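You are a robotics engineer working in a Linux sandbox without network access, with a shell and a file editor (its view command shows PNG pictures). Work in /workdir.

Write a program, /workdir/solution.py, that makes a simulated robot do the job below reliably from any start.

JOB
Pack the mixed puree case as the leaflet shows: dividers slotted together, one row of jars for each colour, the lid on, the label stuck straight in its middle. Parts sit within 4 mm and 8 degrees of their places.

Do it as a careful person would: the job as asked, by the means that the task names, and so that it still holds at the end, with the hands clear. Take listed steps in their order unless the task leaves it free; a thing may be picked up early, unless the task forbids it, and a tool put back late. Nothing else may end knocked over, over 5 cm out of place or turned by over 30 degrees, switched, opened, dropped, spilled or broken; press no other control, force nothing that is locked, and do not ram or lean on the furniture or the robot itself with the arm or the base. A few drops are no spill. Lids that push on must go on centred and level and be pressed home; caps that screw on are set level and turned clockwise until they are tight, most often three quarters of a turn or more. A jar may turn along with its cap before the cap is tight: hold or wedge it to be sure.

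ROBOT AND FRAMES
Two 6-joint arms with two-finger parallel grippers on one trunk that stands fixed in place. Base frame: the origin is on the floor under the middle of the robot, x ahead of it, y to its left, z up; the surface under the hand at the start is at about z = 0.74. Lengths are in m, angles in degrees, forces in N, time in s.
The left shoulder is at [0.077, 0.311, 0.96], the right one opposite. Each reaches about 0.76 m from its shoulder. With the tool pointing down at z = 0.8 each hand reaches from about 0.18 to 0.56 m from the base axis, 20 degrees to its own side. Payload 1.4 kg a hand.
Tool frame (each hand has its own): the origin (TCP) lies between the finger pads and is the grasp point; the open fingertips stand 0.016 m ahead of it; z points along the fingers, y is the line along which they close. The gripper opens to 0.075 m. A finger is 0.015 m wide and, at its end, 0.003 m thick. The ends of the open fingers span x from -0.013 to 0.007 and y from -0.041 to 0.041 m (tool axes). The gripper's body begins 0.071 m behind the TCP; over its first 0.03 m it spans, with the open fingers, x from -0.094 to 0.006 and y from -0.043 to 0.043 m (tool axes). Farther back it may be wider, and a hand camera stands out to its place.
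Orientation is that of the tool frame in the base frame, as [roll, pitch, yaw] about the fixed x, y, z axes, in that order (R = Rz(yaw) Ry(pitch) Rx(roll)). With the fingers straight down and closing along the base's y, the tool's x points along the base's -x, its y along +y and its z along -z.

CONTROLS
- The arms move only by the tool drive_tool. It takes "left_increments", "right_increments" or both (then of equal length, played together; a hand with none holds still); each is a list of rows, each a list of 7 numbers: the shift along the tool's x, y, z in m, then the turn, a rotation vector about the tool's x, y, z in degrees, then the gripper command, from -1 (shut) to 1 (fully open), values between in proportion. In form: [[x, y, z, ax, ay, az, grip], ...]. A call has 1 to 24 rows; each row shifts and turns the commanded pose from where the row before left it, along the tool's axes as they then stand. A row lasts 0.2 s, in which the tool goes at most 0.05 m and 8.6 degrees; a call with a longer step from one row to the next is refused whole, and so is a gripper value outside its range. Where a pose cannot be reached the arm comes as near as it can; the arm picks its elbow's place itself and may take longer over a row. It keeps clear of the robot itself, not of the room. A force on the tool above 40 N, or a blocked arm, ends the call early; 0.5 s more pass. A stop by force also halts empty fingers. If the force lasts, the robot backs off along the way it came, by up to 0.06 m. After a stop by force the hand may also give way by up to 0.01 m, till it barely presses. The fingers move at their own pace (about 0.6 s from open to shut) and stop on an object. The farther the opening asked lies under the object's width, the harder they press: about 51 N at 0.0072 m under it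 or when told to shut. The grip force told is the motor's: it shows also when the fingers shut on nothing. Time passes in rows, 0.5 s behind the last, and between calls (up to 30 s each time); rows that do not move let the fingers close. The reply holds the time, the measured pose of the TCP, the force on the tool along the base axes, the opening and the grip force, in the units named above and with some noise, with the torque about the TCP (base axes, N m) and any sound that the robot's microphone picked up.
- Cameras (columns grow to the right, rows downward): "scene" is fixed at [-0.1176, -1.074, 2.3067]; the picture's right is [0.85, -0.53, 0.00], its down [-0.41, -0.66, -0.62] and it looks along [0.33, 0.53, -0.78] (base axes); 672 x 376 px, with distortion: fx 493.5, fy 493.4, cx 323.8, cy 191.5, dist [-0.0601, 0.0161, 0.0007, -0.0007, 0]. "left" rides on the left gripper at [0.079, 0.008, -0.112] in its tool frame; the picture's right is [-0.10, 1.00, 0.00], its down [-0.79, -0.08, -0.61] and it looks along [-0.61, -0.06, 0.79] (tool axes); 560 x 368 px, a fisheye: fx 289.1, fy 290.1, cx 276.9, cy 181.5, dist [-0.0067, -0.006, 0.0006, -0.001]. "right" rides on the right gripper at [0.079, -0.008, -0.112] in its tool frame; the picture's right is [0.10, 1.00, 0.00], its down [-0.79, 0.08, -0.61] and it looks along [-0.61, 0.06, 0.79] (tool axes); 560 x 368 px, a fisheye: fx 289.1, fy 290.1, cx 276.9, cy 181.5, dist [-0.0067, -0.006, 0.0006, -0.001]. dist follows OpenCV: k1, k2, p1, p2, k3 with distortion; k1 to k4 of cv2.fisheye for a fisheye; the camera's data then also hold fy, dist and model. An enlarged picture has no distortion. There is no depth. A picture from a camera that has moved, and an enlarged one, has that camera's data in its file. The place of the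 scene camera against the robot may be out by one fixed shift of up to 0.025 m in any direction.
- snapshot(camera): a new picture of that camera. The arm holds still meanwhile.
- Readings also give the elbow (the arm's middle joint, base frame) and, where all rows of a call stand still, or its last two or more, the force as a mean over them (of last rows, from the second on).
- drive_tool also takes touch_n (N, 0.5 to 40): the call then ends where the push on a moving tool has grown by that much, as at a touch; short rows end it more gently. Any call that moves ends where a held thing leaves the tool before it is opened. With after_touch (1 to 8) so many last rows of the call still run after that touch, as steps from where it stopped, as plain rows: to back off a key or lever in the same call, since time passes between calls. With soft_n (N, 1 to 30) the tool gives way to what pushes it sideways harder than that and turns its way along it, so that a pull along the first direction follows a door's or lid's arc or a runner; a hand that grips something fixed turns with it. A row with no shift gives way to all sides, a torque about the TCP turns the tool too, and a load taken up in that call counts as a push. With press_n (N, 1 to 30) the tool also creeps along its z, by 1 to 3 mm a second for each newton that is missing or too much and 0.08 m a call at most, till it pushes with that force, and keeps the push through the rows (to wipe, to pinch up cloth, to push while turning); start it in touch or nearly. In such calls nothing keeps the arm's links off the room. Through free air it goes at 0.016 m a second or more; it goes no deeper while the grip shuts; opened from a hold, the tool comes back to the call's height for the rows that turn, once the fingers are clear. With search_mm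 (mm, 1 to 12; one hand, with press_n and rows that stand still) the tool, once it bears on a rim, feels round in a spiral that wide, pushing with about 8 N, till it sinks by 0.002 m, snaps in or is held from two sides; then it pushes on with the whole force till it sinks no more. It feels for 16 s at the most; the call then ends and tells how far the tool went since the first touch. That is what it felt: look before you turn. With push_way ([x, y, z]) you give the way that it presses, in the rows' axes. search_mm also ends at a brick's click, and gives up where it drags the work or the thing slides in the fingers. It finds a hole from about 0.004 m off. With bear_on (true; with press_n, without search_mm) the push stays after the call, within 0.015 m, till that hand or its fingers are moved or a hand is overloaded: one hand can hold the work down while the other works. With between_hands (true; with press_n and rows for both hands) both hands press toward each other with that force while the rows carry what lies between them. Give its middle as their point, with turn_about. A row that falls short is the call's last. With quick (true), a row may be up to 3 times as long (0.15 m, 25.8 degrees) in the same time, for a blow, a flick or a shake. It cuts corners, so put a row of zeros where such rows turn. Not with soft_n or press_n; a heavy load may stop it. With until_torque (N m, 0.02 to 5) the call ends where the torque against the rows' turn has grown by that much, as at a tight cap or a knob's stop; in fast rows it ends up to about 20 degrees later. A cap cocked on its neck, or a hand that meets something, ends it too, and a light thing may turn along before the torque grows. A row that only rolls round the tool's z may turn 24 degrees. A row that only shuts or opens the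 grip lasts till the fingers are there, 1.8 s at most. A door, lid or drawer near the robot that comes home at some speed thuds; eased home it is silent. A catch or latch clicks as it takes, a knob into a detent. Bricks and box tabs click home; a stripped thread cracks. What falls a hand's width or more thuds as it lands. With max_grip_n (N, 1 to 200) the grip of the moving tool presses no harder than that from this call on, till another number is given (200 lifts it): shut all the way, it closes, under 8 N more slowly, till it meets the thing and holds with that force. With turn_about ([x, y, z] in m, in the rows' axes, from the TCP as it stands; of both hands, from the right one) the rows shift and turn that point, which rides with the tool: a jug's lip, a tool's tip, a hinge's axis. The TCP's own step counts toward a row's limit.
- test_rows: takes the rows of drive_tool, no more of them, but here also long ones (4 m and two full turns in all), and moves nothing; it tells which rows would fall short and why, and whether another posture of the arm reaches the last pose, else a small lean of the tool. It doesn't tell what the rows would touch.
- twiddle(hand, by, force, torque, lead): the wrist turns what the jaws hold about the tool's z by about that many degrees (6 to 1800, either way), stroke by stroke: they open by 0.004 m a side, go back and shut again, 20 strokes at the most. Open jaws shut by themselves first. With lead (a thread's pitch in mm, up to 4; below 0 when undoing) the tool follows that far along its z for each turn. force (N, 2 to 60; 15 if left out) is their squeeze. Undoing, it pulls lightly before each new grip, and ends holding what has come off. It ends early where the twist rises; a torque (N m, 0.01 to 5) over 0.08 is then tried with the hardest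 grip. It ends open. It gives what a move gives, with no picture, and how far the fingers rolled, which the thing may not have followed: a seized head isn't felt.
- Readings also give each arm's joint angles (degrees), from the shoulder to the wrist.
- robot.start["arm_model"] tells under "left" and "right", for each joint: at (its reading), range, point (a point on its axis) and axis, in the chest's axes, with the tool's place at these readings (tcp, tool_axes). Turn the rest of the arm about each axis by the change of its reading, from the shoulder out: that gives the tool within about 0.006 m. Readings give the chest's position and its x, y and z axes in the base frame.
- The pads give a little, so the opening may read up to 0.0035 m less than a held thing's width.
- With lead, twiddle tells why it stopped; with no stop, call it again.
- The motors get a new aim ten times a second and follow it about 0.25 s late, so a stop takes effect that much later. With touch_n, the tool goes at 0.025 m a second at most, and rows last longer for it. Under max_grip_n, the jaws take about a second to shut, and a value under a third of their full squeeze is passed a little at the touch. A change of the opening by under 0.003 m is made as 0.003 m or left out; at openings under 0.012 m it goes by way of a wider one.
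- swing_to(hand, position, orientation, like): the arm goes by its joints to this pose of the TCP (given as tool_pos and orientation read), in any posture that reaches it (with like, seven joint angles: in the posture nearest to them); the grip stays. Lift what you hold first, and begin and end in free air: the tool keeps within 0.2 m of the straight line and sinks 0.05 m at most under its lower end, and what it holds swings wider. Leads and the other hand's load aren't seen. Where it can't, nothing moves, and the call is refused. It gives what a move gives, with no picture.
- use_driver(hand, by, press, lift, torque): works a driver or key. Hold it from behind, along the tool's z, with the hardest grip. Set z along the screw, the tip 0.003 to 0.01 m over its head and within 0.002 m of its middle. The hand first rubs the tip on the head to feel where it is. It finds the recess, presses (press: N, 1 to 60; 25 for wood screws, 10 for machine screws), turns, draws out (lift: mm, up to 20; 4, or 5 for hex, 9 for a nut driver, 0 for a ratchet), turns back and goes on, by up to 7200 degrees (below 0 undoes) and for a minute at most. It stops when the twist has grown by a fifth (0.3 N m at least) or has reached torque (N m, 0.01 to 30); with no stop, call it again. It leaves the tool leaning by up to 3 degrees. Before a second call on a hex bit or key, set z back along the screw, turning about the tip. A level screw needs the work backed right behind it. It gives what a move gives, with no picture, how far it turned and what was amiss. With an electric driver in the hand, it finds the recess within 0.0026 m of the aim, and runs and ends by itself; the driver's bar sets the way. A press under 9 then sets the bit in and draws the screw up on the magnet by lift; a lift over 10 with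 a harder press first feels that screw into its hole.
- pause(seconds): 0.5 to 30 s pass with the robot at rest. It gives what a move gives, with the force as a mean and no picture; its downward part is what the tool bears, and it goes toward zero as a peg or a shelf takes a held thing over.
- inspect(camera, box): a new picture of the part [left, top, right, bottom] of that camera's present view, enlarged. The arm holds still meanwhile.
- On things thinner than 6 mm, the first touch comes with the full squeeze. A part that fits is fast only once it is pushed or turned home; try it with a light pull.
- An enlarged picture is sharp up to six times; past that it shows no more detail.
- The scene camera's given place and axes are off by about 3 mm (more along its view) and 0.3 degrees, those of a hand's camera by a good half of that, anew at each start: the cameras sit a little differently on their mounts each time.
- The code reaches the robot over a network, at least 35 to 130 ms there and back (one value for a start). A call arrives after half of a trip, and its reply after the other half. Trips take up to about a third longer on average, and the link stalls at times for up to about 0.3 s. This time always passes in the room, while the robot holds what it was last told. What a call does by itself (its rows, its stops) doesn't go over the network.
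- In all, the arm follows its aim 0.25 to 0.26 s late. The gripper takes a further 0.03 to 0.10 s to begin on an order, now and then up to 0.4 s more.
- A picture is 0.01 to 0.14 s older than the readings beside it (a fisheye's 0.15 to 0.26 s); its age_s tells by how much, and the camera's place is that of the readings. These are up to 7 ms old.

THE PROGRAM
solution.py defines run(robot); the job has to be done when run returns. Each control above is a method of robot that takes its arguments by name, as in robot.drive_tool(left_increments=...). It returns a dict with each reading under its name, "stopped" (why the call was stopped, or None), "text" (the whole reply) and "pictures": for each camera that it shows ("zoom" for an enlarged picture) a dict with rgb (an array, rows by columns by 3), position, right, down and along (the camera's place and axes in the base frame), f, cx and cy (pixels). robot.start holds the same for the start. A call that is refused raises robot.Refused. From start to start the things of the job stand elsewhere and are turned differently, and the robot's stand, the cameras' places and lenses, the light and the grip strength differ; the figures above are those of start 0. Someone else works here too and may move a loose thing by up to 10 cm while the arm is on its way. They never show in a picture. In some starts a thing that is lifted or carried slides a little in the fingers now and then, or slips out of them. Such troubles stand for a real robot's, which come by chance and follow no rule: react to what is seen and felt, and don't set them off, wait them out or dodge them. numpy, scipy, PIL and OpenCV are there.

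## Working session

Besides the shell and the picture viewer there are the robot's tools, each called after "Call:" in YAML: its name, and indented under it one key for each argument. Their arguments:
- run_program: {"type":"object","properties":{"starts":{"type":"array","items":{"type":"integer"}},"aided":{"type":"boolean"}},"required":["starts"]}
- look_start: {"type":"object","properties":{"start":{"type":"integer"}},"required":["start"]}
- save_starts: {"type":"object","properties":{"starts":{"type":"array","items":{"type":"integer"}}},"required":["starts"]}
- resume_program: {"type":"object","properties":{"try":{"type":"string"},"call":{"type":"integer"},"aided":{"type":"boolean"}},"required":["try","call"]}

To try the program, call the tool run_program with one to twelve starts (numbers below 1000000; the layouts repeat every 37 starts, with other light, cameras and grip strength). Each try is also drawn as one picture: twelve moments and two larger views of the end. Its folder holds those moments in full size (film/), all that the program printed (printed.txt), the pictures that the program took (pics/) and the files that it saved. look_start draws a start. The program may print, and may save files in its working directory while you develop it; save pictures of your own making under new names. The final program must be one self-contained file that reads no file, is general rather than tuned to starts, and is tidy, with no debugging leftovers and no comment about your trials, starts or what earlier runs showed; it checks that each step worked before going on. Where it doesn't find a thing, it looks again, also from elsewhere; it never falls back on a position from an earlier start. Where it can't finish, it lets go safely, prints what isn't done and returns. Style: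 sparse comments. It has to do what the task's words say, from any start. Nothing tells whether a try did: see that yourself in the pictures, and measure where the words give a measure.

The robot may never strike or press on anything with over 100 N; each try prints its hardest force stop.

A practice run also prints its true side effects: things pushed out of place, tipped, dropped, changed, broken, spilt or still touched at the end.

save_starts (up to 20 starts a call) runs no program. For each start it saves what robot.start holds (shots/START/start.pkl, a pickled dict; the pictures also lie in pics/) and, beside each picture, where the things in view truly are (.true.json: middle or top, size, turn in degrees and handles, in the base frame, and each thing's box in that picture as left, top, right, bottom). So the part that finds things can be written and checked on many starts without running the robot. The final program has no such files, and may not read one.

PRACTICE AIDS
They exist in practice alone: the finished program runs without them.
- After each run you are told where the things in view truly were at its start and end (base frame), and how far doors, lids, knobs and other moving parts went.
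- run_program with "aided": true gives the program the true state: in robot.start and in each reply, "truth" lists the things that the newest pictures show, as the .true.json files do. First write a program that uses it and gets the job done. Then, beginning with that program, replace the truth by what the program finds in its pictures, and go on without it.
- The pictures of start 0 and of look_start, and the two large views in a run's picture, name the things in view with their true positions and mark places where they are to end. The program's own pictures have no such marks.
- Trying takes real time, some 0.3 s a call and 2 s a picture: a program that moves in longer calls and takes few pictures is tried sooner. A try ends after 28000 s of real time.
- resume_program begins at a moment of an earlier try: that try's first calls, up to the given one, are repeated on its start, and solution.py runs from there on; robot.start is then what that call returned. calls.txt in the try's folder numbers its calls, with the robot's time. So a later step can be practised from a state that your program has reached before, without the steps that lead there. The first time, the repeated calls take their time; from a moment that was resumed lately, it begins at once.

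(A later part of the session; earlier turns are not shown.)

```bash
cd /workdir; ls; ls src tools; wc -l src/*.py; grep -n "fold_gap" -r src tools
```

```text
calib.pkl
layouts
pairs.pkl
pics
runs
shots
solution.py
src
start0
tools
src:
arm.py
bench.py
dbg.py
find.py
jars.py
job.py
kin.py
label.py
lid.py
models.py
room.py
shift.py
shot.py
strips.py
track.py
view.py
world.py
x0.py
x1.py
x2.py
x3.py
x4.py
x5.py
x6.py
xb.py
xh.py
xp.py
xr.py
xs.py
xv.py

tools:
b.sh
both.sh
brief.sh
build.sh
cal.py
calib.py
dev.py
dims.py
e1.py
ed.py
mklay.py
mkpairs.py
mock.py
mont.py
pics.py
reach.py
res.sh
sim.py
simall.sh
st.py
stubs.py
t_body.py
t_body2.py
t_cal.py
t_cal2.py
t_cal3.py
t_case.py
t_cnt.py
t_d.py
t_f.py
t_find.py
t_fing.py
t_fing2.py
t_g.py
t_held.py
t_jar.py
t_jar2.py
t_label.py
t_label2.py
t_label3.py
t_lay.py
t_lid.py
t_lid2.py
t_lid3.py
t_map.py
t_map2.py
t_rack.py
t_res.py
t_self.py
t_self2.py
t_self3.py
t_self4.py
t_slide.py
t_slip.py
t_tmp.py
t_top.py
t_truth.py
t_vp.py
t_w.py
t_w2.py
t_w3.py
zooms.py
   223 src/arm.py
   369 src/bench.py
    69 src/dbg.py
    57 src/find.py
   197 src/jars.py
    90 src/job.py
   109 src/kin.py
   186 src/label.py
   194 src/lid.py
   231 src/models.py
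    93 src/room.py
   178 src/shift.py
   122 src/shot.py
   118 src/strips.py
   115 src/track.py
    44 src/view.py
    87 src/world.py
    30 src/x0.py
    81 src/x1.py
    34 src/x2.py
     0 src/x3.py
    22 src/x4.py
    11 src/x5.py
    39 src/x6.py
    40 src/xb.py
    24 src/xh.py
    26 src/xp.py
    10 src/xr.py
    44 src/xs.py
    42 src/xv.py
  2885 total
src/bench.py:86:        return min(room.gap(np.r_[balls, arm_balls(arm.hand, q)]), shoulder_gap(arm.hand, balls), fold_gap(arm.hand, q))
src/bench.py:99:        return min(room.gap(arm_balls(arm.hand, q)), fold_gap(arm.hand, q)) > 0
src/room.py:54:def fold_gap(hand, q):
tools/t_g.py:8:        G.append([base.gap(H,0),base.gap(A,0),post.gap(np.r_[H,A],0),fold_gap(h,q),shoulder_gap(h,H),(A[:,2]-A[:,3]).min()-.74])
tools/t_w3.py:14:                    lee=[t.leeway(arm,room,T,.036) for T in path];ab=[room.gap(arm_balls('right',q)) for q,s in Q];fo=[fold_gap('right',q) for q,s in Q]
tools/t_f.py:10:    return (fold_gap('right',q)-.004)*1e3,base.gap(H,0)*1e3,base.gap(A,0)*1e3
```

```bash
cd /workdir; cat src/room.py src/bench.py
```

```text
@lru_cache(None)
def hand_balls(hand, millimetres):
    """Spheres (x, y, z, radius) that cover the hand at an opening, in the tool's frame."""
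    levels, backs, thicks = np.array(FINGER[::-1]).T
    balls = []
    for z in (.016, .012, .007, .002, -.003, -.009, -.016, -.024, -.033, -.043, -.053, -.063):
        back, thick = np.interp(z, levels, backs), np.interp(z, levels, thicks)
        for s in np.linspace(0, 1, 3 + int(-back / .012)):
            balls += [[.006 + s * (back - .006), side * (millimetres / 2000 + y), z, 0]
                      for side in (1, -1) for y in (0, thick * (1 - .4 * s))]
    balls += [[x, y, z, .008] for x in np.linspace(-.086, -.002, 7) for y in np.linspace(-.038, .038, 7) for z in (-.077, -.095)]
    balls += [[x, .008 * SIDE[hand], z, r] for x, z, r in ((.079, -.112, .02), (.088, -.124, .022), (.06, -.13, .018),
                                                          (.04, -.135, .018), (.02, -.135, .018))]
    return np.array(balls + [[-.044, 0, -.125, .04], [-.044, 0, -.166, .04]])


def outline_balls(solids):
    """Points on the edges of some blocks."""
    points = []
    for centre, half in solids:
        for axis in range(3):
            line = np.linspace(-1, 1, int(half[axis] / .006) + 2)
            points += [centre + half * np.roll([s, u, v], axis) for s in line for u in (1, -1) for v in (1, -1)]
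    return np.c_[points, np.zeros(len(points))]


def carry(T, balls):
    return np.c_[apply(T, balls[:, :3]), balls[:, 3]]


def thinned(balls):
    return balls[(np.arange(len(balls)) % 4 == 0) | (balls[:, 3] > .01)]


def arm_balls(hand, q):
    """Spheres that cover the upper arm, the forearm and the wrist's motors."""
    (_, shoulder, elbow, wrist, cross, _), axes, _ = chain(hand, q)
    along = rz(q[0]) @ ry(q[1] + q[2] - np.pi / 2)[:, 0]
    limbs = [np.linspace(shoulder, elbow, 5)[1:], np.linspace(wrist - .2 * along, wrist + .015 * along, 6)]
    motors = [cross + .035 * axes[4], cross + .07 * axes[4], (wrist + cross) / 2 + .045 * axes[4]]
    return np.r_[np.c_[np.concatenate(limbs), [.044] * 10], np.c_[motors, [.035] * 3]]


def ball_gap(A, B):
    return (cdist(A[:, :3], B[:, :3]) - A[:, 3:] - B[:, 3]).min()


def shoulder_gap(hand, balls):
    return (np.hypot(balls[:, 0] - .06, balls[:, 1] - .3 * SIDE[hand]) - balls[:, 3]).min() - .09


def fold_gap(hand, q):
    """How far a hand keeps from its own arm."""
    return ball_gap(carry(fk(hand, q), hand_balls(hand, 75)[-110:-2]), arm_balls(hand, q)[:10]) + .004


class Room:
    """What stands around a hand: blocks, jars and the other arm."""

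    def __init__(self, blocks, jars, balls):
        self.turns = np.array([T[:3, :3] for T, _ in blocks])
        self.centres = np.array([apply(T, solid[0]) for T, solid in blocks])
        self.halves = np.array([solid[1] for _, solid in blocks])
        self.jars, self.balls = np.reshape(jars, (-1, 3)), np.reshape(balls, (-1, 4))

    def distances(self, P):
        """From each point to the nearest block or jar."""
        d = abs((P - self.centres[:, None]) @ self.turns) - self.halves[:, None]
        near = (np.linalg.norm(np.maximum(d, 0), axis=2) + np.minimum(d.max(2), 0)).min(0)
        low = P[:, 2] < .9
        d = P[low] - self.jars[:, None]
        for radius, height in ((.0255, .052), (.022, .068)) if d.size else ():
            out, up = np.hypot(d[..., 0], d[..., 1]) - radius, d[..., 2] - height
            d_jars = np.hypot(np.maximum(out, 0), np.maximum(up, 0)) + np.minimum(np.maximum(out, up), 0)
            near[low] = np.minimum(near[low], d_jars.min(0))
        return near

    def gap(self, balls, floor=TABLE):
        gap = (np.minimum(self.distances(balls[:, :3]), balls[:, 2] - floor) - balls[:, 3]).min()
        return min(gap, ball_gap(thinned(balls), self.balls) - .018) if len(self.balls) else gap

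    def hides(self, eye, P):
        """Which points lie behind a block or a jar."""
        rays = (eye - P) / np.linalg.norm(eye - P, axis=1, keepdims=True)
        Q = P + np.arange(.008, .13, .006)[:, None, None] * rays
        return (self.distances(Q.reshape(-1, 3)) < .002).reshape(-1, len(P)).any(0)

    def shows(self, eye, P):
        """Whether the other arm leaves the view of a point open."""
        ray = np.c_[np.linspace(eye, P, 12)[:-2], np.linspace(.01, .025, 10)]
        return not len(self.balls) or ball_gap(ray, self.balls[self.balls[:, 3] > 0]) > 0


D = np.radians
TIP, TOE = pose([-.001, 0, .016]), pose([.006, 0, .016])
HALF_TURN = pose(R=rz(np.pi))
ROUGH = np.diag([.007, .007, .01, .04, .04, .05]) ** 2
TRUNK = block(-.3, .08, -.1, .1, 0, 1.6), block(-.3, .16, -.36, .36, 0, .86)
VIEWS = sorted((abs(dl) / 20 + abs(dt) / 40 + abs(dd) / .06 + (22 - off) / 12, dl, dt, dd, off) for dl in range(-25, 50, 5)
               for dt in range(-120, 121, 15) for dd in (0, -.04, .04, .08, .14, .2) for off in (22, 12))
WIDE = [(.28, .45, 1., 8, 8), (.44, .32, .99, 5, 10), (.28, .14, 1., -12, 8)]
MORE = [(.42, .46, .98, -45, 15), (.42, .12, .98, 35, 15), (.54, .3, .98, -15, 22), (.36, .3, 1., 50, 12), (.36, .3, 1., -50, 12)]


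def yaw_of(T):
    return np.arctan2(T[1, 0], T[0, 0])


def radial(hand, P):
    return np.arctan2(P[1] - .3 * SIDE[hand], P[0] - .06)


def raised(T, by):
    return shifted(T, [0, 0, by])


def joint_path(hand, stops):
    path = []
    for p, q in zip(stops, stops[1:]):
        far = np.linalg.norm(fk(hand, q)[:3, 3] - fk(hand, p)[:3, 3])
        n = int(max(abs(q - p).max() / .09, far / .03)) + 2
        s = np.arange(1, n + 1) / n
        path += [p + (q - p) * k for k in .5 * s + .5 * s * s * (3 - 2 * s)]


class Bench:
    """Knows where things are, and moves the arms among them."""

    def __init__(self, robot):
        self.robot = robot
        self.arms = {hand: Arm(robot, hand) for hand in SIDE}
        self.left, self.right = self.arms['left'], self.arms['right']
        self.left.partner, self.right.partner = self.right, self.left
        self.cal = Calibration(self.arms)
        self.strips = [Strip(i) for i in range(5)]
        self.case, self.rack, self.lid, self.label = Case(), Rack(self.strips), Lid(), Label()
        self.jars, self.standing, self.packed, self.margin = [], [], {}, .06
        self.surveyed = self.lid_on = self.closed = self.stuck = False
        self.troubles = 0

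    def where(self, thing):
        if thing in self.packed:
            return self.where(self.case) @ self.packed[thing]
        if thing is self.case and self.closed:
            return raised(self.where(self.lid), TABLE - self.lid.z)
        if thing in self.rack.strips:
            return self.where(self.rack) @ thing.in_rack
        return self.cal.place(thing.name)

    def stand(self, thing, T, spread=.008):
        self.cal.put(thing.name, pose([*T[:2, 3], thing.z], T[:3, :3]), spread, height=thing.lift)
        if thing not in self.standing:
            self.standing.append(thing)

    def room(self, arm, skip=(), alone=False, coming=()):
        """What is in a hand's way; with the other arm, also at its coming poses, unless alone."""
        things = self.standing + list(self.packed) + (self.rack.strips if self.rack in self.standing else [])
        things = [(t, self.where(t)) for t in things if t not in skip]
        blocks = [(T, s) for t, T in things if not isinstance(t, Jar) for s in t.solids]
        if 'label' in self.cal.slots:
            blocks.append((self.cal.place('label'), DISPENSER))
        blocks += [(pose(), solid) for solid in TRUNK]
        other = arm.partner
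        postures = [] if alone else [other.link()] + [other.solve(T)[0] for T in coming]
        balls = [ball for q in postures for ball in (*thinned(self.balls(other, q)), *arm_balls(other.hand, q))]
        return Room(blocks, [T[:3, 3] for t, T in things if isinstance(t, Jar)], balls)

    def balls(self, arm, q):
        own = hand_balls(arm.hand, round(arm.opening * 1000))
        if arm.held:
            own = np.r_[own, carry(arm.in_hand, outline_balls(arm.held.solids))]
        return carry(true_tool(arm.hand, q, arm.err), own)

    def gap(self, arm, room, q):
        balls = self.balls(arm, q)
        return min(room.gap(np.r_[balls, arm_balls(arm.hand, q)]), shoulder_gap(arm.hand, balls), fold_gap(arm.hand, q))

    def leeway(self, arm, room, T, opening):
        balls = carry(T, hand_balls(arm.hand, round(opening * 1000)))
        return min(room.gap(balls), shoulder_gap(arm.hand, balls))

    def fits(self, arm, room, T, opening, margin):
        return self.leeway(arm, room, T, opening) > margin

    def allows(self, arm, room, T, opening, margin):
        if not (self.reaches(arm, T) and self.fits(arm, room, T, opening, margin)):
            return False
        q = arm.solve(T)[0]
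        return min(room.gap(arm_balls(arm.hand, q)), fold_gap(arm.hand, q)) > 0

    def reaches(self, arm, T, rise=0.):
        return ik(arm.hand, T)[1] > -.5 and all(arm.solve(raised(T, z))[1] > self.margin for z in {0., rise})

    def take(self, arm, thing):
        T = inv(arm.tool()) @ self.where(thing)
        if isinstance(thing, Jar):
            T[1, 3] -= apply(T, [0, 0, .062])[1]
        arm.held, arm.in_hand, arm.first = thing, T, (self.picture(arm), T)

    def measure_held(self, shot):
        arm = shot.arm
        T = arm.held.held(arm.first[0], shot, arm.first[1])
        if T is not None:
            arm.in_hand = T
        return T is not None

    def line_up(self, arm):
        """Measure the held thing and the case in one picture; else the other hand looks for the case."""
        shot, other = self.picture(arm), arm.partner
        self.measure_held(shot)
        spread = self.cal.P.copy()
        self.cal.loosen('case')
        if not self.check(shot, self.case, .5):
            self.cal.P = spread
            seen = self.check(self.look(other, self.where(self.case)[:3, 3] + [0, 0, .06], .3, 0, 40), self.case, .45)
            self.park(other)
            if not seen:
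                raise Trouble('the case is not where it was')

    def feel_down(self, arm, goal, heights, point, offsets, step=.004):
        """Lower goal(height, offset) from the first height past the second to the third; gives the offset that went in."""
        start, past, end = heights
        for k, offset in enumerate(offsets):
            arm.line(goal(start, offset), .004)
            arm.settle(goal(start, offset), .001, point, 3 * (k > 0))
            now = arm.sink(lambda height: goal(height, offset), start, end, point, step)
            if now < past:
                return offset
            LOG('note', 'caught', arm.held.name, now, np.multiply(offset, 1e3))
            start = now + .007
            arm.line(goal(start, offset), .003)
        raise Caught(f'the {arm.held.name} is caught on its way')

    def let_go(self, arm, opening):
        arm.held = None
        arm.fingers(opening, rows=3)

    def put_back(self, arm):
        """Set the held thing down by the way it came."""
        free, *way = arm.came
        self.travel(arm, way[-1])
        arm.through(way[::-1], .005)
        self.let_go(arm, arm.opening + .016)
        arm.line(free, .006)

    def press(self, points, depth, drag=(0, 0, 0)):
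        """Press on some points with the shut fingers of a hand that reaches them all."""
        for arm, tilt in sorted(product((self.right, self.left), (16, 24, 32, 40, 48, 56)), key=lambda way: way[1]):
            R = aim(radial(arm.hand, np.mean(points, 0)), D(tilt))
            poses = [pose(P, R) @ inv(TOE) for P in points]
            if all(self.reaches(arm, raised(T, -depth), depth + .04) for T in poses):
                break
        else:
            raise Trouble('no hand reaches the place to press on')
        self.park(arm.partner)
        arm.fingers(0, 20)
        self.travel(arm, raised(poses[0], .03))
        for T in poses:
            arm.line(raised(T, .008), .008)
            arm.through([raised(T, -depth), shifted(raised(T, -depth), drag)], .003, 3)
            LOG('press', arm.miss(T, TOE[:3, 3])[0] * 1e3)
            arm.line(raised(arm.tool(), .01), .004)
        arm.line(raised(arm.tool(), .03), .008)
        arm.fingers(.075)

    def travel(self, arm, T):
        """Go to a pose by the joints, round whatever is in the way."""
        if not arm.synced:
            arm.sync()
        (b, space), a, A = arm.solve(T), arm.link(), arm.tool()
        if space < -.05:
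            raise Trouble('a pose is out of reach')
        room = self.room(arm)
        need = min(.02, self.gap(arm, room, a) - .002, self.gap(arm, room, b) - .002)
        yaw = (a[0] + b[0]) / 2
        hub = pose([.06 + .34 * np.cos(yaw), .3 * SIDE[arm.hand] + .34 * np.sin(yaw), .98], aim(yaw, .4))
        straight = [pose(A[:3, 3] + s * (T - A)[:3, 3], between(A, T, s)[:3, :3]) for s in np.arange(1, 7) / 7]

        def routes():
            for rise, middle in product((0, .04, .08, .12), ([], [hub], straight)):
                vias = [raised(P, rise) for P in [A][:rise > 0] + middle + [T][:rise > 0]]
                yield joint_path(arm.hand, [a] + [q for q, space in map(arm.solve, vias) if space > 0] + [b])
            rng = np.random.default_rng(0)
            for _ in range(150):
                bow = np.sin(np.linspace(0, np.pi, len(best) + 1))[1:, None] ** rng.uniform(.6, 1.5) * rng.normal(0, .12, 6)
                yield np.clip(best + bow, np.minimum(LO + .05, best), np.maximum(np.minimum(HI - .05, FOLDED), best))
        best, widest = None, -1
        for path in routes():
            gap = min(self.gap(arm, room, q) for q in path)
            if gap > widest:
                best, widest = path, gap
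            if widest >= need:
                break
        if widest < min(need, .004) - .002:
            raise Trouble('there is no free way for the arm')
        arm.follow(best, still=2)

    def post(self, arm, x, y, z, heading, tilt):
        side = SIDE[arm.hand]
        return pose([x, y * side, z], aim(D(heading) * side, D(tilt)))

    def park(self, arm):
        T = self.post(arm, *WIDE[0])
        if np.linalg.norm(arm.tool()[:3, 3] - T[:3, 3]) > .03:
            self.travel(arm, T)

    def withdraw(self, arm):
        """Lift a hand straight up until it is clear of everything."""
        for _ in range(6):
            T = raised(arm.tool(), .025)
            if self.gap(arm, self.room(arm, alone=True), arm.link()) > .02 or not self.reaches(arm, T):
                return
            room = self.room(arm)
            if ball_gap(thinned(self.balls(arm, arm.solve(T)[0])), room.balls) < .02:
                return
            arm.line(T, .008)

    def picture(self, arm):
        return Shot(self.robot.snapshot(camera=arm.hand)['pictures'][arm.hand], arm)

    def viewpoints(self, arm, P, dist, turn, lean, coming=()):
        """Free poses that show a point from about that distance, side and slant, the best first, with their costs."""
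        room = self.room(arm, coming=coming)
        for cost, dl, dt, dd, off in VIEWS:
            h, l = radial(arm.hand, P) + D(turn + dt), D(lean + dl)
            R = aim(h, l - D(off))
            eye = P - (dist + dd) * np.array([np.sin(l) * np.cos(h), np.sin(l) * np.sin(h), -np.cos(l)])
            T = pose(eye - R @ arm.mount[:3, 3], R)
            if min(T[2, 3], eye[2] - .01) > .855 and self.reaches(arm, T) and room.shows(eye, P) \
                    and self.gap(arm, room, arm.solve(T)[0]) > .022:
                yield cost, T

    def viewpoint(self, *view):
        for _, T in self.viewpoints(*view):
            return T
        raise Trouble('there is nowhere to look from')

    def look(self, arm, P, dist=.24, turn=0, lean=30):
        self.travel(arm, self.viewpoint(arm, np.asarray(P), dist, turn, lean))
        return self.picture(arm)

    def check(self, shot, thing, share=.6, cover=None):
        """Whether the picture shows a standing thing where it should be; refines all that is known."""
        T, cov = self.cal.expect(shot, thing.name)
        fit = fit_thing(shot, thing, T, 2 * cov, self.room(shot.arm, [thing], True) if isinstance(thing, Jar) else cover)
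        ok = bool(fit) and fit['share'] > share and fit['odd'] < 5
        LOG('check', shot.hand, thing.name, fit)
        if ok:
            self.cal.learn(shot, thing.name, fit)
        return ok

    def spot(self, thing, shots):
        """Find a thing anew in some pictures; at first only round where it has stood."""
        known = thing.name in self.cal.slots
        near = self.where(thing)[:2, 3] if known and self.troubles < 2 else None
        found = [(v, T, shot) for shot in shots for v, T in search(shot, thing.level, thing.pattern, D(thing.yaws), near)]
        fits = []
        for value, T, shot in sorted(found, key=lambda f: -f[0])[:7]:
            T = pose([*T[:2, 3], thing.z], T[:3, :3])
            if known and T[:3, 0] @ self.where(thing)[:3, 0] < 0:
                T = T @ HALF_TURN
            fit = fit_thing(shot, thing, inv(shot.camera()) @ T, ROUGH) if value > thing.likely else None
            LOG('spot', shot.hand, thing.name, fit, value, T)
            if fit and fit['share'] > thing.share:
                fits.append((fit['share'] + value / 2, T, shot, fit))
        if fits:
            _, T, shot, fit = max(fits, key=lambda f: f[0])
            self.stand(thing, T, .03)
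            if np.linalg.norm(fit['T'][:3, 3]) < thing.near:
                self.cal.learn(shot, thing.name, fit)
        return bool(fits)

    def seek(self, arm, thing, shots):
        """Find a thing in the given pictures, else from other places."""
        if self.spot(thing, shots):
            return
        for view in WIDE + MORE:
            self.travel(arm, self.post(arm, *view))
            if self.spot(thing, [self.picture(arm)]):
                return
        raise Trouble(f'the {thing.name} is not to be seen')

    def confirm(self, arm, thing, shot):
        if not self.check(shot, thing):
            self.cal.loosen(thing.name, .007, .05)
            if not self.check(shot, thing, thing.share):
                self.seek(arm, thing, [shot])

    def tour(self, arm, views):
        shots = []
        for view in views:
            self.travel(arm, self.post(arm, *view))
            shots.append(self.picture(arm))
        return shots

    def circle(self, arm, thing, views):
        shots = []
        for turn, lean, dist in views:
            shots.append(self.look(arm, [*self.where(thing)[:2, 3], thing.level], dist, turn, lean))
            self.confirm(arm, thing, shots[-1])
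        return shots

    def stand_by(self, eye, thing, point, view, coming):
        """Confirm a thing's place from where the other hand's coming work at a point of it can be watched."""
        eye.fingers(.075)
        self.cal.loosen(thing.name)
        for _ in range(3):
            T = self.viewpoint(eye, apply(self.where(thing), point), *view, coming())
            if np.linalg.norm(difference(eye.tool(), T)[:3]) < .03:
                break
            self.travel(eye, T)
            self.confirm(eye, thing, self.picture(eye))

    def count_jars(self, shots):
        """List the jars that stand on the table."""
        self.standing = [t for t in self.standing if not isinstance(t, Jar)]
        for colour in Jar.HUES:
            free = [jar for jar in self.jars if jar.colour == colour and jar not in self.packed]
            for value, p, _ in find_jars(shots, colour, 10):
                covered = any((abs(apply(inv(self.where(t)), [*p, 0])[:2]) < [.125, .095]).all()
                              for t in (self.lid, self.case) if t in self.standing)
                if free and value > .55 and not covered:
                    self.stand(free[0], pose([*p, TABLE]))
                    near = sorted(shots, key=lambda s: np.linalg.norm(s.camera()[:2, 3] - p))
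                    if sum(self.check(shot, free[0], .62) for shot in near) > (value < .75):
                        free.pop(0)
                    else:
                        self.standing.remove(free[0])
        return all(jar in self.standing or jar in self.packed for jar in self.jars)

    def survey(self):
        left, right = self.left, self.right
        self.jars = [Jar(colour, i) for colour in Jar.HUES for i in range(4)]
        seen_left = self.tour(left, WIDE[::-1])
        wide = self.tour(right, WIDE)
        left.mount, right.mount = true_mount(seen_left), true_mount(wide)
        self.seek(right, self.case, wide)
        close = self.circle(right, self.case, [(0, 28, .26), (55, 28, .24), (-50, 28, .24), (0, 48, .22), (15, 20, .19)])
        for shot in wide:
            self.check(shot, self.case)
        self.seek(right, self.rack, wide)
        close += self.circle(right, self.rack, [(0, 30, .22)])
        self.seek(right, self.lid, wide + close[-1:])
        self.park(right)
        seen_left += self.circle(left, self.case, [(0, 45, .28), (-40, 45, .28), (35, 35, .26)])
        for shot in seen_left[:3]:
            self.check(shot, self.case)
        seen_left += self.tour(left, MORE[:2])
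        self.seek(left, self.label, seen_left)
        seen_left += self.circle(left, self.label, [(0, 35, .18)])
        shots = wide + close + seen_left
        if not self.count_jars(shots):
            shots += self.tour(left, MORE[2:])
            self.count_jars(shots)
        self.park(left)
        C = self.where(self.case)
        self.far_side = np.sign(C[0, 1] + .3 * C[1, 1])
        self.ground = np.array([self.where(t)[:2, 3] for t in self.standing])
        self.surveyed = True
```

```bash
cd /workdir; cat src/job.py src/shift.py src/strips.py
```

```text
class Job(Shifting):
    def get_clear(self):
        for arm in sorted(self.arms.values(), key=lambda arm: arm.tool()[2, 3], reverse=self.troubles % 3 < 2):
            self.withdraw(arm)
            self.park(arm)

    def look_again(self):
        free = [arm for arm in (self.right, self.left) if not arm.held]
        close, wide = [], []
        for arm in free:
            arm.fingers(.075)
            self.cal.loosen('case', .004, .03)
            close += self.circle(arm, self.case, [(0, 33, .26), (20, 25, .24)])
            if len(free) == 2:
                wide += self.tour(arm, WIDE + MORE[:2] if self.troubles < 3 else WIDE + MORE)
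            self.park(arm)
        if wide:
            self.count_cells(close)
            self.count_jars(close + wide)

    def take_stock(self):
        """Look at whatever is unknown or may have changed, and make room for the work."""
        if self.troubles:
            self.get_clear()
        if self.lid_on:
            return
        if self.surveyed:
            self.look_again()
        else:
            self.survey()
        self.arrange()
        if not (self.left.held or self.right.held):
            self.unblock()

    def undone(self):
        parts = [thing.name for thing in self.strips + self.jars if thing not in self.packed]
        return parts + ['lid'] * (not self.closed) + ['label'] * (not self.stuck)

    def next_step(self):
        if any(strip not in self.packed for strip in self.strips):
            return self.pack_strip
        if any(jar not in self.packed for jar in self.jars):
            return self.pack_jar
        return self.stick_label if self.closed else self.close_case

    def attempt(self, step):
        """Run a step; gives what went wrong, if anything."""
        try:
            step()
        except (RuntimeError, ValueError, self.robot.Refused) as why:
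            LOG('note', 'trouble', str(why) if isinstance(why, Trouble) else traceback.format_exc())
            return str(why) or 'an unforeseen fault'
        return None

    def work(self):
        """Take the steps in their order; after trouble, take stock and go on. Gives the reason for giving up."""
        why, fewest = not self.surveyed, 99
        for _ in range(90):
            LOG('state', self)
            why = why and self.attempt(self.take_stock) or self.attempt(self.next_step())
            if self.stuck:
                return None
            if why:
                self.troubles += 1
            elif len(self.undone()) < fewest:
                self.troubles, fewest = 0, len(self.undone())
            if self.troubles > 6:
                return why
        return 'the work does not get on'

    def finish(self):
        """Set down what is held, and take both hands away."""
        for self.troubles in range(3):
            self.attempt(self.get_clear)
            for arm in self.arms.values():
                if arm.held:
                    self.attempt(lambda: self.put_back(arm))
            if not (self.attempt(self.get_clear) or self.left.held or self.right.held):
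                return


def run(robot):
    job = Job(robot)
    LOG('job', job)
    why = job.work()
    job.finish()
    if why:
        print(f'Not done: {", ".join(job.undone())}. Gave up because {why}.')


def wall_grips():
    """The hand's poses on the top of the case's walls."""
    c = Case
    places = [(x, (c.B + c.OUTER[1]) / 2, 0) for x in (0, -c.PITCH, c.PITCH, -.09, .09)]
    places += [((c.A + c.OUTER[0]) / 2, y, np.pi / 2) for y in (0, -c.PITCH / 2, c.PITCH / 2, -.06, .06)]
    for (x, y, heading), F, back, tilt in product(places, (pose(), HALF_TURN), (0, np.pi), D([16, 5, 28, 40])):
        yield F @ pose([x, y, c.H - .013], aim(heading + back, tilt)) @ inv(TIP)


class Shifting(Labelling):
    """Slides the case a little where the hands can't do all the work at its place."""

    def imagine(self, case):
        """A copy of what is known, with the case at another pose."""
        trial = copy(self)
        trial.cal, trial.standing, trial.packed = copy(self.cal), list(self.standing), dict(self.packed)
        trial.cal.x, trial.cal.P = self.cal.x.copy(), self.cal.P.copy()
        trial.cal.put('case', case)
        return trial

    def without_jars(self, case):
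        trial = self.imagine(case)
        trial.standing = [thing for thing in self.standing if not isinstance(thing, Jar)]
        return trial

    def can_pick(self, jar, gone=()):
        P = self.where(jar)[:3, 3]
        return any(any(self.holds(arm, self.room(arm, [jar, *gone], True), P, WIDE_JAWS + .004)) for arm in self.arms.values())

    def shadowed(self, case, spare=0.):
        """The jars that the case would keep the hands from, at a pose or that much nearer to them."""
        jars = []
        for jar in self.standing:
            way = (self.where(jar) - case)[:3, 3]
            if isinstance(jar, Jar) and np.linalg.norm(way) < .3:
                trial = self.imagine(shifted(case, spare * way / np.linalg.norm(way)))
                trial.margin += 5 * spare
                if not trial.can_pick(jar) and self.can_pick(jar, [self.case, *self.packed]):
                    jars.append(jar)
        return jars

    def workable(self, case, lid_holds, margin):
        """Whether all that is left to do can be done with the case at that pose."""
        trial, arm = self.without_jars(case), self.right
        trial.margin = margin
        for strip in self.strips:
            if strip not in trial.packed:
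                if not (trial.strip_seats(strip, inv(arm.in_hand)) if arm.held is strip else trial.plan_strip(strip)):
                    return False
                trial.packed[strip] = self.seat(strip)
        if not (any(trial.lid_puts(arm.in_hand)) if arm.held is self.lid else any(trial.lid_plans(lid_holds))):
            return False
        for colour in Jar.HUES:
            jars = [jar for jar in self.jars if jar.colour == colour and jar not in self.packed]
            trial.packed.update(zip(jars, self.open_cells(colour)))
            for jar in jars:
                cell = trial.packed.pop(jar)
                if not any(trial.puts(cell)):
                    return False
                trial.packed[jar] = cell
        return any(trial.label_plans(raised(case, Case.H + Lid.WALL)))

    def in_the_way(self, case):
        """The things that the case would meet on its way to a pose."""
        balls = np.concatenate([carry(between(self.where(self.case), case, s), outline_balls(Case.solids)) for s in (.25, .5, .75, 1)])
        met = []
        for thing in self.standing:
            T = self.where(thing)
            if isinstance(thing, Jar):
                if np.hypot(*(balls[:, :2] - T[:2, 3]).T).min() < .04:
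                    met.append(thing)
            elif thing is not self.case:
                if (abs(apply(inv(T), balls[:, :3])[:, :2]) < thing.GROUND).all(1).any():
                    met.append(thing)
        return met

    def plan_shift(self, lid_holds):
        """The nearest pose of the case that suits, the jars in its way, and a hand's grip to slide it by."""
        C, load = self.where(self.case), sum(thing.weight for thing in self.packed)
        turns = range(-24, 25, 8) if load < .4 else [0]
        steps = np.array([0, .015, .03, .044, .06, .08, .1, .125, .15, .18])
        moves = [(np.hypot(dx, dy) / .04 + 1.5 * (np.hypot(dx, dy) > .045) + abs(turn) / 25, dx, dy, turn) for turn in turns
                 for dx in np.r_[steps, -steps[1:]] for dy in (0, .03, -.03, .06, -.06, .1, -.1)]
        best = 99, None
        for cost, dx, dy, turn in sorted(moves)[1:]:
            if cost > best[0]:
                break
            T = pose(C[:3, 3] + [dx, dy, 0], rz(D(turn)) @ C[:3, :3])
            met = self.in_the_way(T)
            if cost + len(met) < best[0] and all(isinstance(thing, Jar) for thing in met) and self.workable(T, lid_holds, .1):
                met += [jar for jar in self.shadowed(T, .012) if jar not in met]
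                if cost + len(met) < best[0] and all(self.can_pick(jar) for jar in met) and self.imagine(C).plan_slide(T, met):
                    best = cost + len(met), (T, met)
        return best[1]

    def plan_slide(self, case, gone=()):
        """A free hand and its grip on a wall for sliding the case to a pose."""
        C, load, plans = self.where(self.case), sum(thing.weight for thing in self.packed), []
        way = (inv(C) @ case)[:3, 3]
        for arm in self.arms.values():
            rooms = [trial.room(arm, gone, True) for trial in (self, self.imagine(case))]
            for G in wall_grips() if not arm.held else ():
                if all(self.reaches(arm, T @ G, .04) and self.fits(arm, room, T @ G, .02, .001) for T, room in zip((C, case), rooms)):
                    lever = abs(np.cross(way, G[:3, 3])[2]) / (np.linalg.norm(way) + .001)
                    plans.append(((.3 + load) * lever / .03 + .2 / min(arm.solve(T @ G)[1] for T in (C, case)), arm, G))
        return min(plans, key=lambda plan: plan[0])[1:] if plans else None

    def clear_jar(self, jar, case):
        """Stand a jar where the case won't meet it."""
        picks, later = self.picks(jar), self.imagine(case)
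        clear = later.free_spots(jar)
        spots = [P for P in self.free_spots(jar) if any((P == Q).all() for Q in clear)]
        for P in sorted(spots, key=lambda P: np.linalg.norm(P - self.where(jar)[:3, 3])):
            there = self.picks(jar, P)
            ways = [(picks[key][0] + there[key][0], key) for key in picks if key in there and not key[0].held]
            if ways and later.picks(jar, P):
                arm, tilt = key = min(ways, key=lambda way: way[0])[1]
                LOG('clear', jar.name, P * 1e3)
                self.lift_jar(arm, jar, picks[key][1], tilt)
                return self.stand_jar(arm, jar, P, there[key][1])
        raise Trouble(f'there is nowhere to put the {jar.name}')

    def slide_case(self, case):
        plan = self.plan_slide(case)
        if plan is None:
            raise Trouble('there is no way to slide the case')
        arm, G = plan
        self.park(arm.partner)
        self.cal.loosen('case')
        self.circle(arm, self.case, [(0, 33, .24)])
        C = self.where(self.case)
        LOG('note', 'slide', arm.hand, C, case, G)
        arm.fingers(.02)
        self.travel(arm, raised(C @ G, .04))
        if not self.check(self.picture(arm), self.case, .35):
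            raise Trouble('the case is not where it was')
        C = self.where(self.case)
        arm.line(C @ G, .006)
        arm.settle(C @ G, .0015)
        try:
            if not .001 < arm.fingers(0, 40, 4) < .012:
                raise Trouble('the fingers missed the wall of the case')
            arm.line(case @ G, .004)
            LOG('slid', arm.opening, arm.miss(case @ G)[0] * 1e3)
            arm.line(shifted(case @ G, np.clip(arm.miss(case @ G)[0], -.015, .015) * [1, 1, 0]), .003)
            LOG('slid', arm.miss(case @ G)[0] * 1e3)
        finally:
            arm.relax()
            arm.fingers(.02, rows=3)
            self.stand(self.case, arm.tool() @ inv(G))
        arm.line(raised(arm.tool(), .05), .008)
        arm.fingers(.075)
        self.circle(arm, self.case, [(0, 33, .26), (25, 28, .22)])
        self.park(arm)

    def unblock(self):
        """Move a jar aside that keeps the hands from all jars of the next colour."""
        jars = [jar for jar in self.jars if jar in self.standing]
        due = [jar for jar in jars if jar.colour == jars[0].colour]
        if not any(map(self.can_pick, due)):
            for jar, other in product(due, jars[len(due):]):
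                if self.can_pick(jar, [other]) and self.can_pick(other):
                    return self.clear_jar(other, self.where(self.case))

    def arrange(self):
        """See to it that the case stands where the hands can finish it."""
        holds = list(self.without_jars(pose()).lid_holds()) if self.lid in self.standing else []
        for _ in range(4):
            case = self.where(self.case)
            plan = (self.shadowed(case, .002) or not self.workable(case, holds, .07)) and self.plan_shift(holds)
            if not plan:
                return
            case, jars = plan
            for jar in jars:
                self.clear_jar(jar, case)
            self.slide_case(case)


SIDEWAYS = (0, .0025, -.0025, .005, -.005)


class Dividers(Bench):
    """Takes the strips from their rack and slots them into the case."""

    def seat(self, strip):
        c = self.case
        if strip.long:
            return pose([0, (strip.index - .5) * c.PITCH, c.FLOOR + strip.h])
        return pose([(strip.index - 3) * c.PITCH, 0, c.FLOOR + strip.h], rz(np.pi / 2))

    def strip_seats(self, strip, G):
        """The strip's poses in the case that a hand at G on it can reach, the best first."""
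        arm, C = self.right, self.where(self.case)
        seats = [T for T in (self.seat(strip), self.seat(strip) @ HALF_TURN) if self.reaches(arm, C @ T @ G, .09)
                 and self.fits(arm, self.room(arm, [strip], True), C @ T @ G, .012, .003)]
        return sorted(seats, key=lambda T: -arm.solve(raised(C @ T @ G, .05))[1])

    def plan_strip(self, strip):
        """The hand's poses on a strip that also reach its place, the best first."""
        arm, start = self.right, self.where(strip)
        room = self.room(arm, [strip], alone=True)
        options = [(abs(tilt - 13) / 15 + back / .04, tilt, back) for tilt in range(0, 51, 5)
                   for back in ((.016, .0285, .04, .075) if strip.long else (.005, .057))]
        for _, tilt, back in sorted(options):
            G = pose([-back, 0, -.017], aim(0, D(tilt))) @ inv(TIP)
            if not self.strip_seats(strip, G):
                continue
            grips = [F @ G for F in (pose(), HALF_TURN) if self.reaches(arm, start @ F @ G, .085) and self.fits(arm, room, start @ F @ G, .02, .003)]
            if grips:
                return sorted(grips, key=lambda G: -arm.solve(start @ G)[1])
        return []

    def fetch_strip(self, strip):
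        arm = self.right
        arm.fingers(.075)
        self.confirm(arm, self.rack, self.look(arm, self.where(strip)[:3, 3], .2, 0, 28))
        grips = self.plan_strip(strip)
        if not grips:
            raise Trouble(f'the place of the {strip.name} is out of reach')
        G = grips[0]
        arm.fingers(.02)
        self.travel(arm, raised(self.where(strip) @ G, .04))
        if not self.check(self.picture(arm), self.rack, .35):
            raise Trouble('the rack is not where it was')
        T = self.where(strip) @ G
        arm.line(T, .008)
        arm.settle(T, .0012)
        if not .001 < arm.fingers(0, 50, 4) < .005:
            arm.fingers(.02)
            raise Trouble(f'the fingers missed the {strip.name}')
        self.take(arm, strip)
        self.rack.strips.remove(strip)
        arm.came = [raised(T, .04), T, raised(T, .075)]
        arm.line(raised(arm.tool(), .075), .012)

    def slot_strip(self, strip):
        """Dip the near end in, move it to its wall, then level the strip and lower it."""
        arm, rim = self.right, self.case.H - self.case.FLOOR
        seat = max((self.seat(strip) @ F for F in (pose(), HALF_TURN)),
                   key=lambda T: arm.solve(raised(self.where(self.case) @ T @ inv(arm.in_hand), .05))[1])
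        near = np.sign(arm.in_hand[0, 0])
        corner = pose([near * strip.a, 0, -strip.h])

        def goal(height, side=0., out=.0005, lean=0.):
            T = self.where(self.case) @ seat @ corner @ pose([near * out, side, height], ry(near * lean))
            return T @ inv(corner) @ inv(arm.in_hand)

        def dipped(height, side=0., out=-.0015):
            return goal(height, side, out, .014 / (2 * strip.a))
        self.travel(arm, dipped(rim + .016))
        self.line_up(arm)
        point = apply(arm.in_hand, corner[:3, 3])
        side = self.feel_down(arm, dipped, (rim + .008, rim - .002, rim - .005), point, SIDEWAYS, .003)
        arm.through([dipped(rim - .007, side, .0025), goal(rim - .011, side, .002)], .003)
        self.feel_down(arm, goal, (rim - .012, .01, 0), arm.in_hand[:3, 3], SIDEWAYS)
        self.let_go(arm, .014)
        self.packed[strip] = seat
        self.cal.loosen('case')
        arm.line(raised(arm.tool(), .07), .012)

    def seated(self, strip):
        """Whether the strip is seen standing in its grooves; it is pressed down if not."""
        arm = self.right
        arm.fingers(.075)
        for turn in (0, 40, -40):
            shot = self.look(arm, self.where(self.case)[:3, 3] + [0, 0, .06], .22, turn, 25)
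            self.confirm(arm, self.case, shot)
            T = self.where(self.case) @ self.seat(strip)
            if strip.shows_top(shot, T, .0015):
                return True
            if strip.shows_top(shot, raised(T, .008), .006):
                self.press(apply(T, [[x * strip.a, 0, 0] for x in (-.4, .4)]), .003)
        return False

    def find_strip(self, strip):
        """A strip that has left the fingers stands in its rack again, or in its grooves."""
        shot = self.look(self.right, self.where(self.rack)[:3, 3] + [0, 0, .05], .2, 0, 28)
        if strip.shows_top(shot, self.where(self.rack) @ strip.in_rack, .002):
            self.rack.strips.insert(0, strip)
        elif self.seated(strip):
            self.packed[strip] = self.seat(strip)
        else:
            raise Trouble(f'the {strip.name} is neither in its rack nor in its place')

    def pack_strip(self):
        strip = next(s for s in self.strips if s not in self.packed)
        if strip in self.rack.strips:
            self.fetch_strip(strip)
        if not self.right.held:
            return self.find_strip(strip)
        self.slot_strip(strip)
        if not self.seated(strip):
            del self.packed[strip]
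            raise Trouble(f'the {strip.name} is not seen in its place')
```

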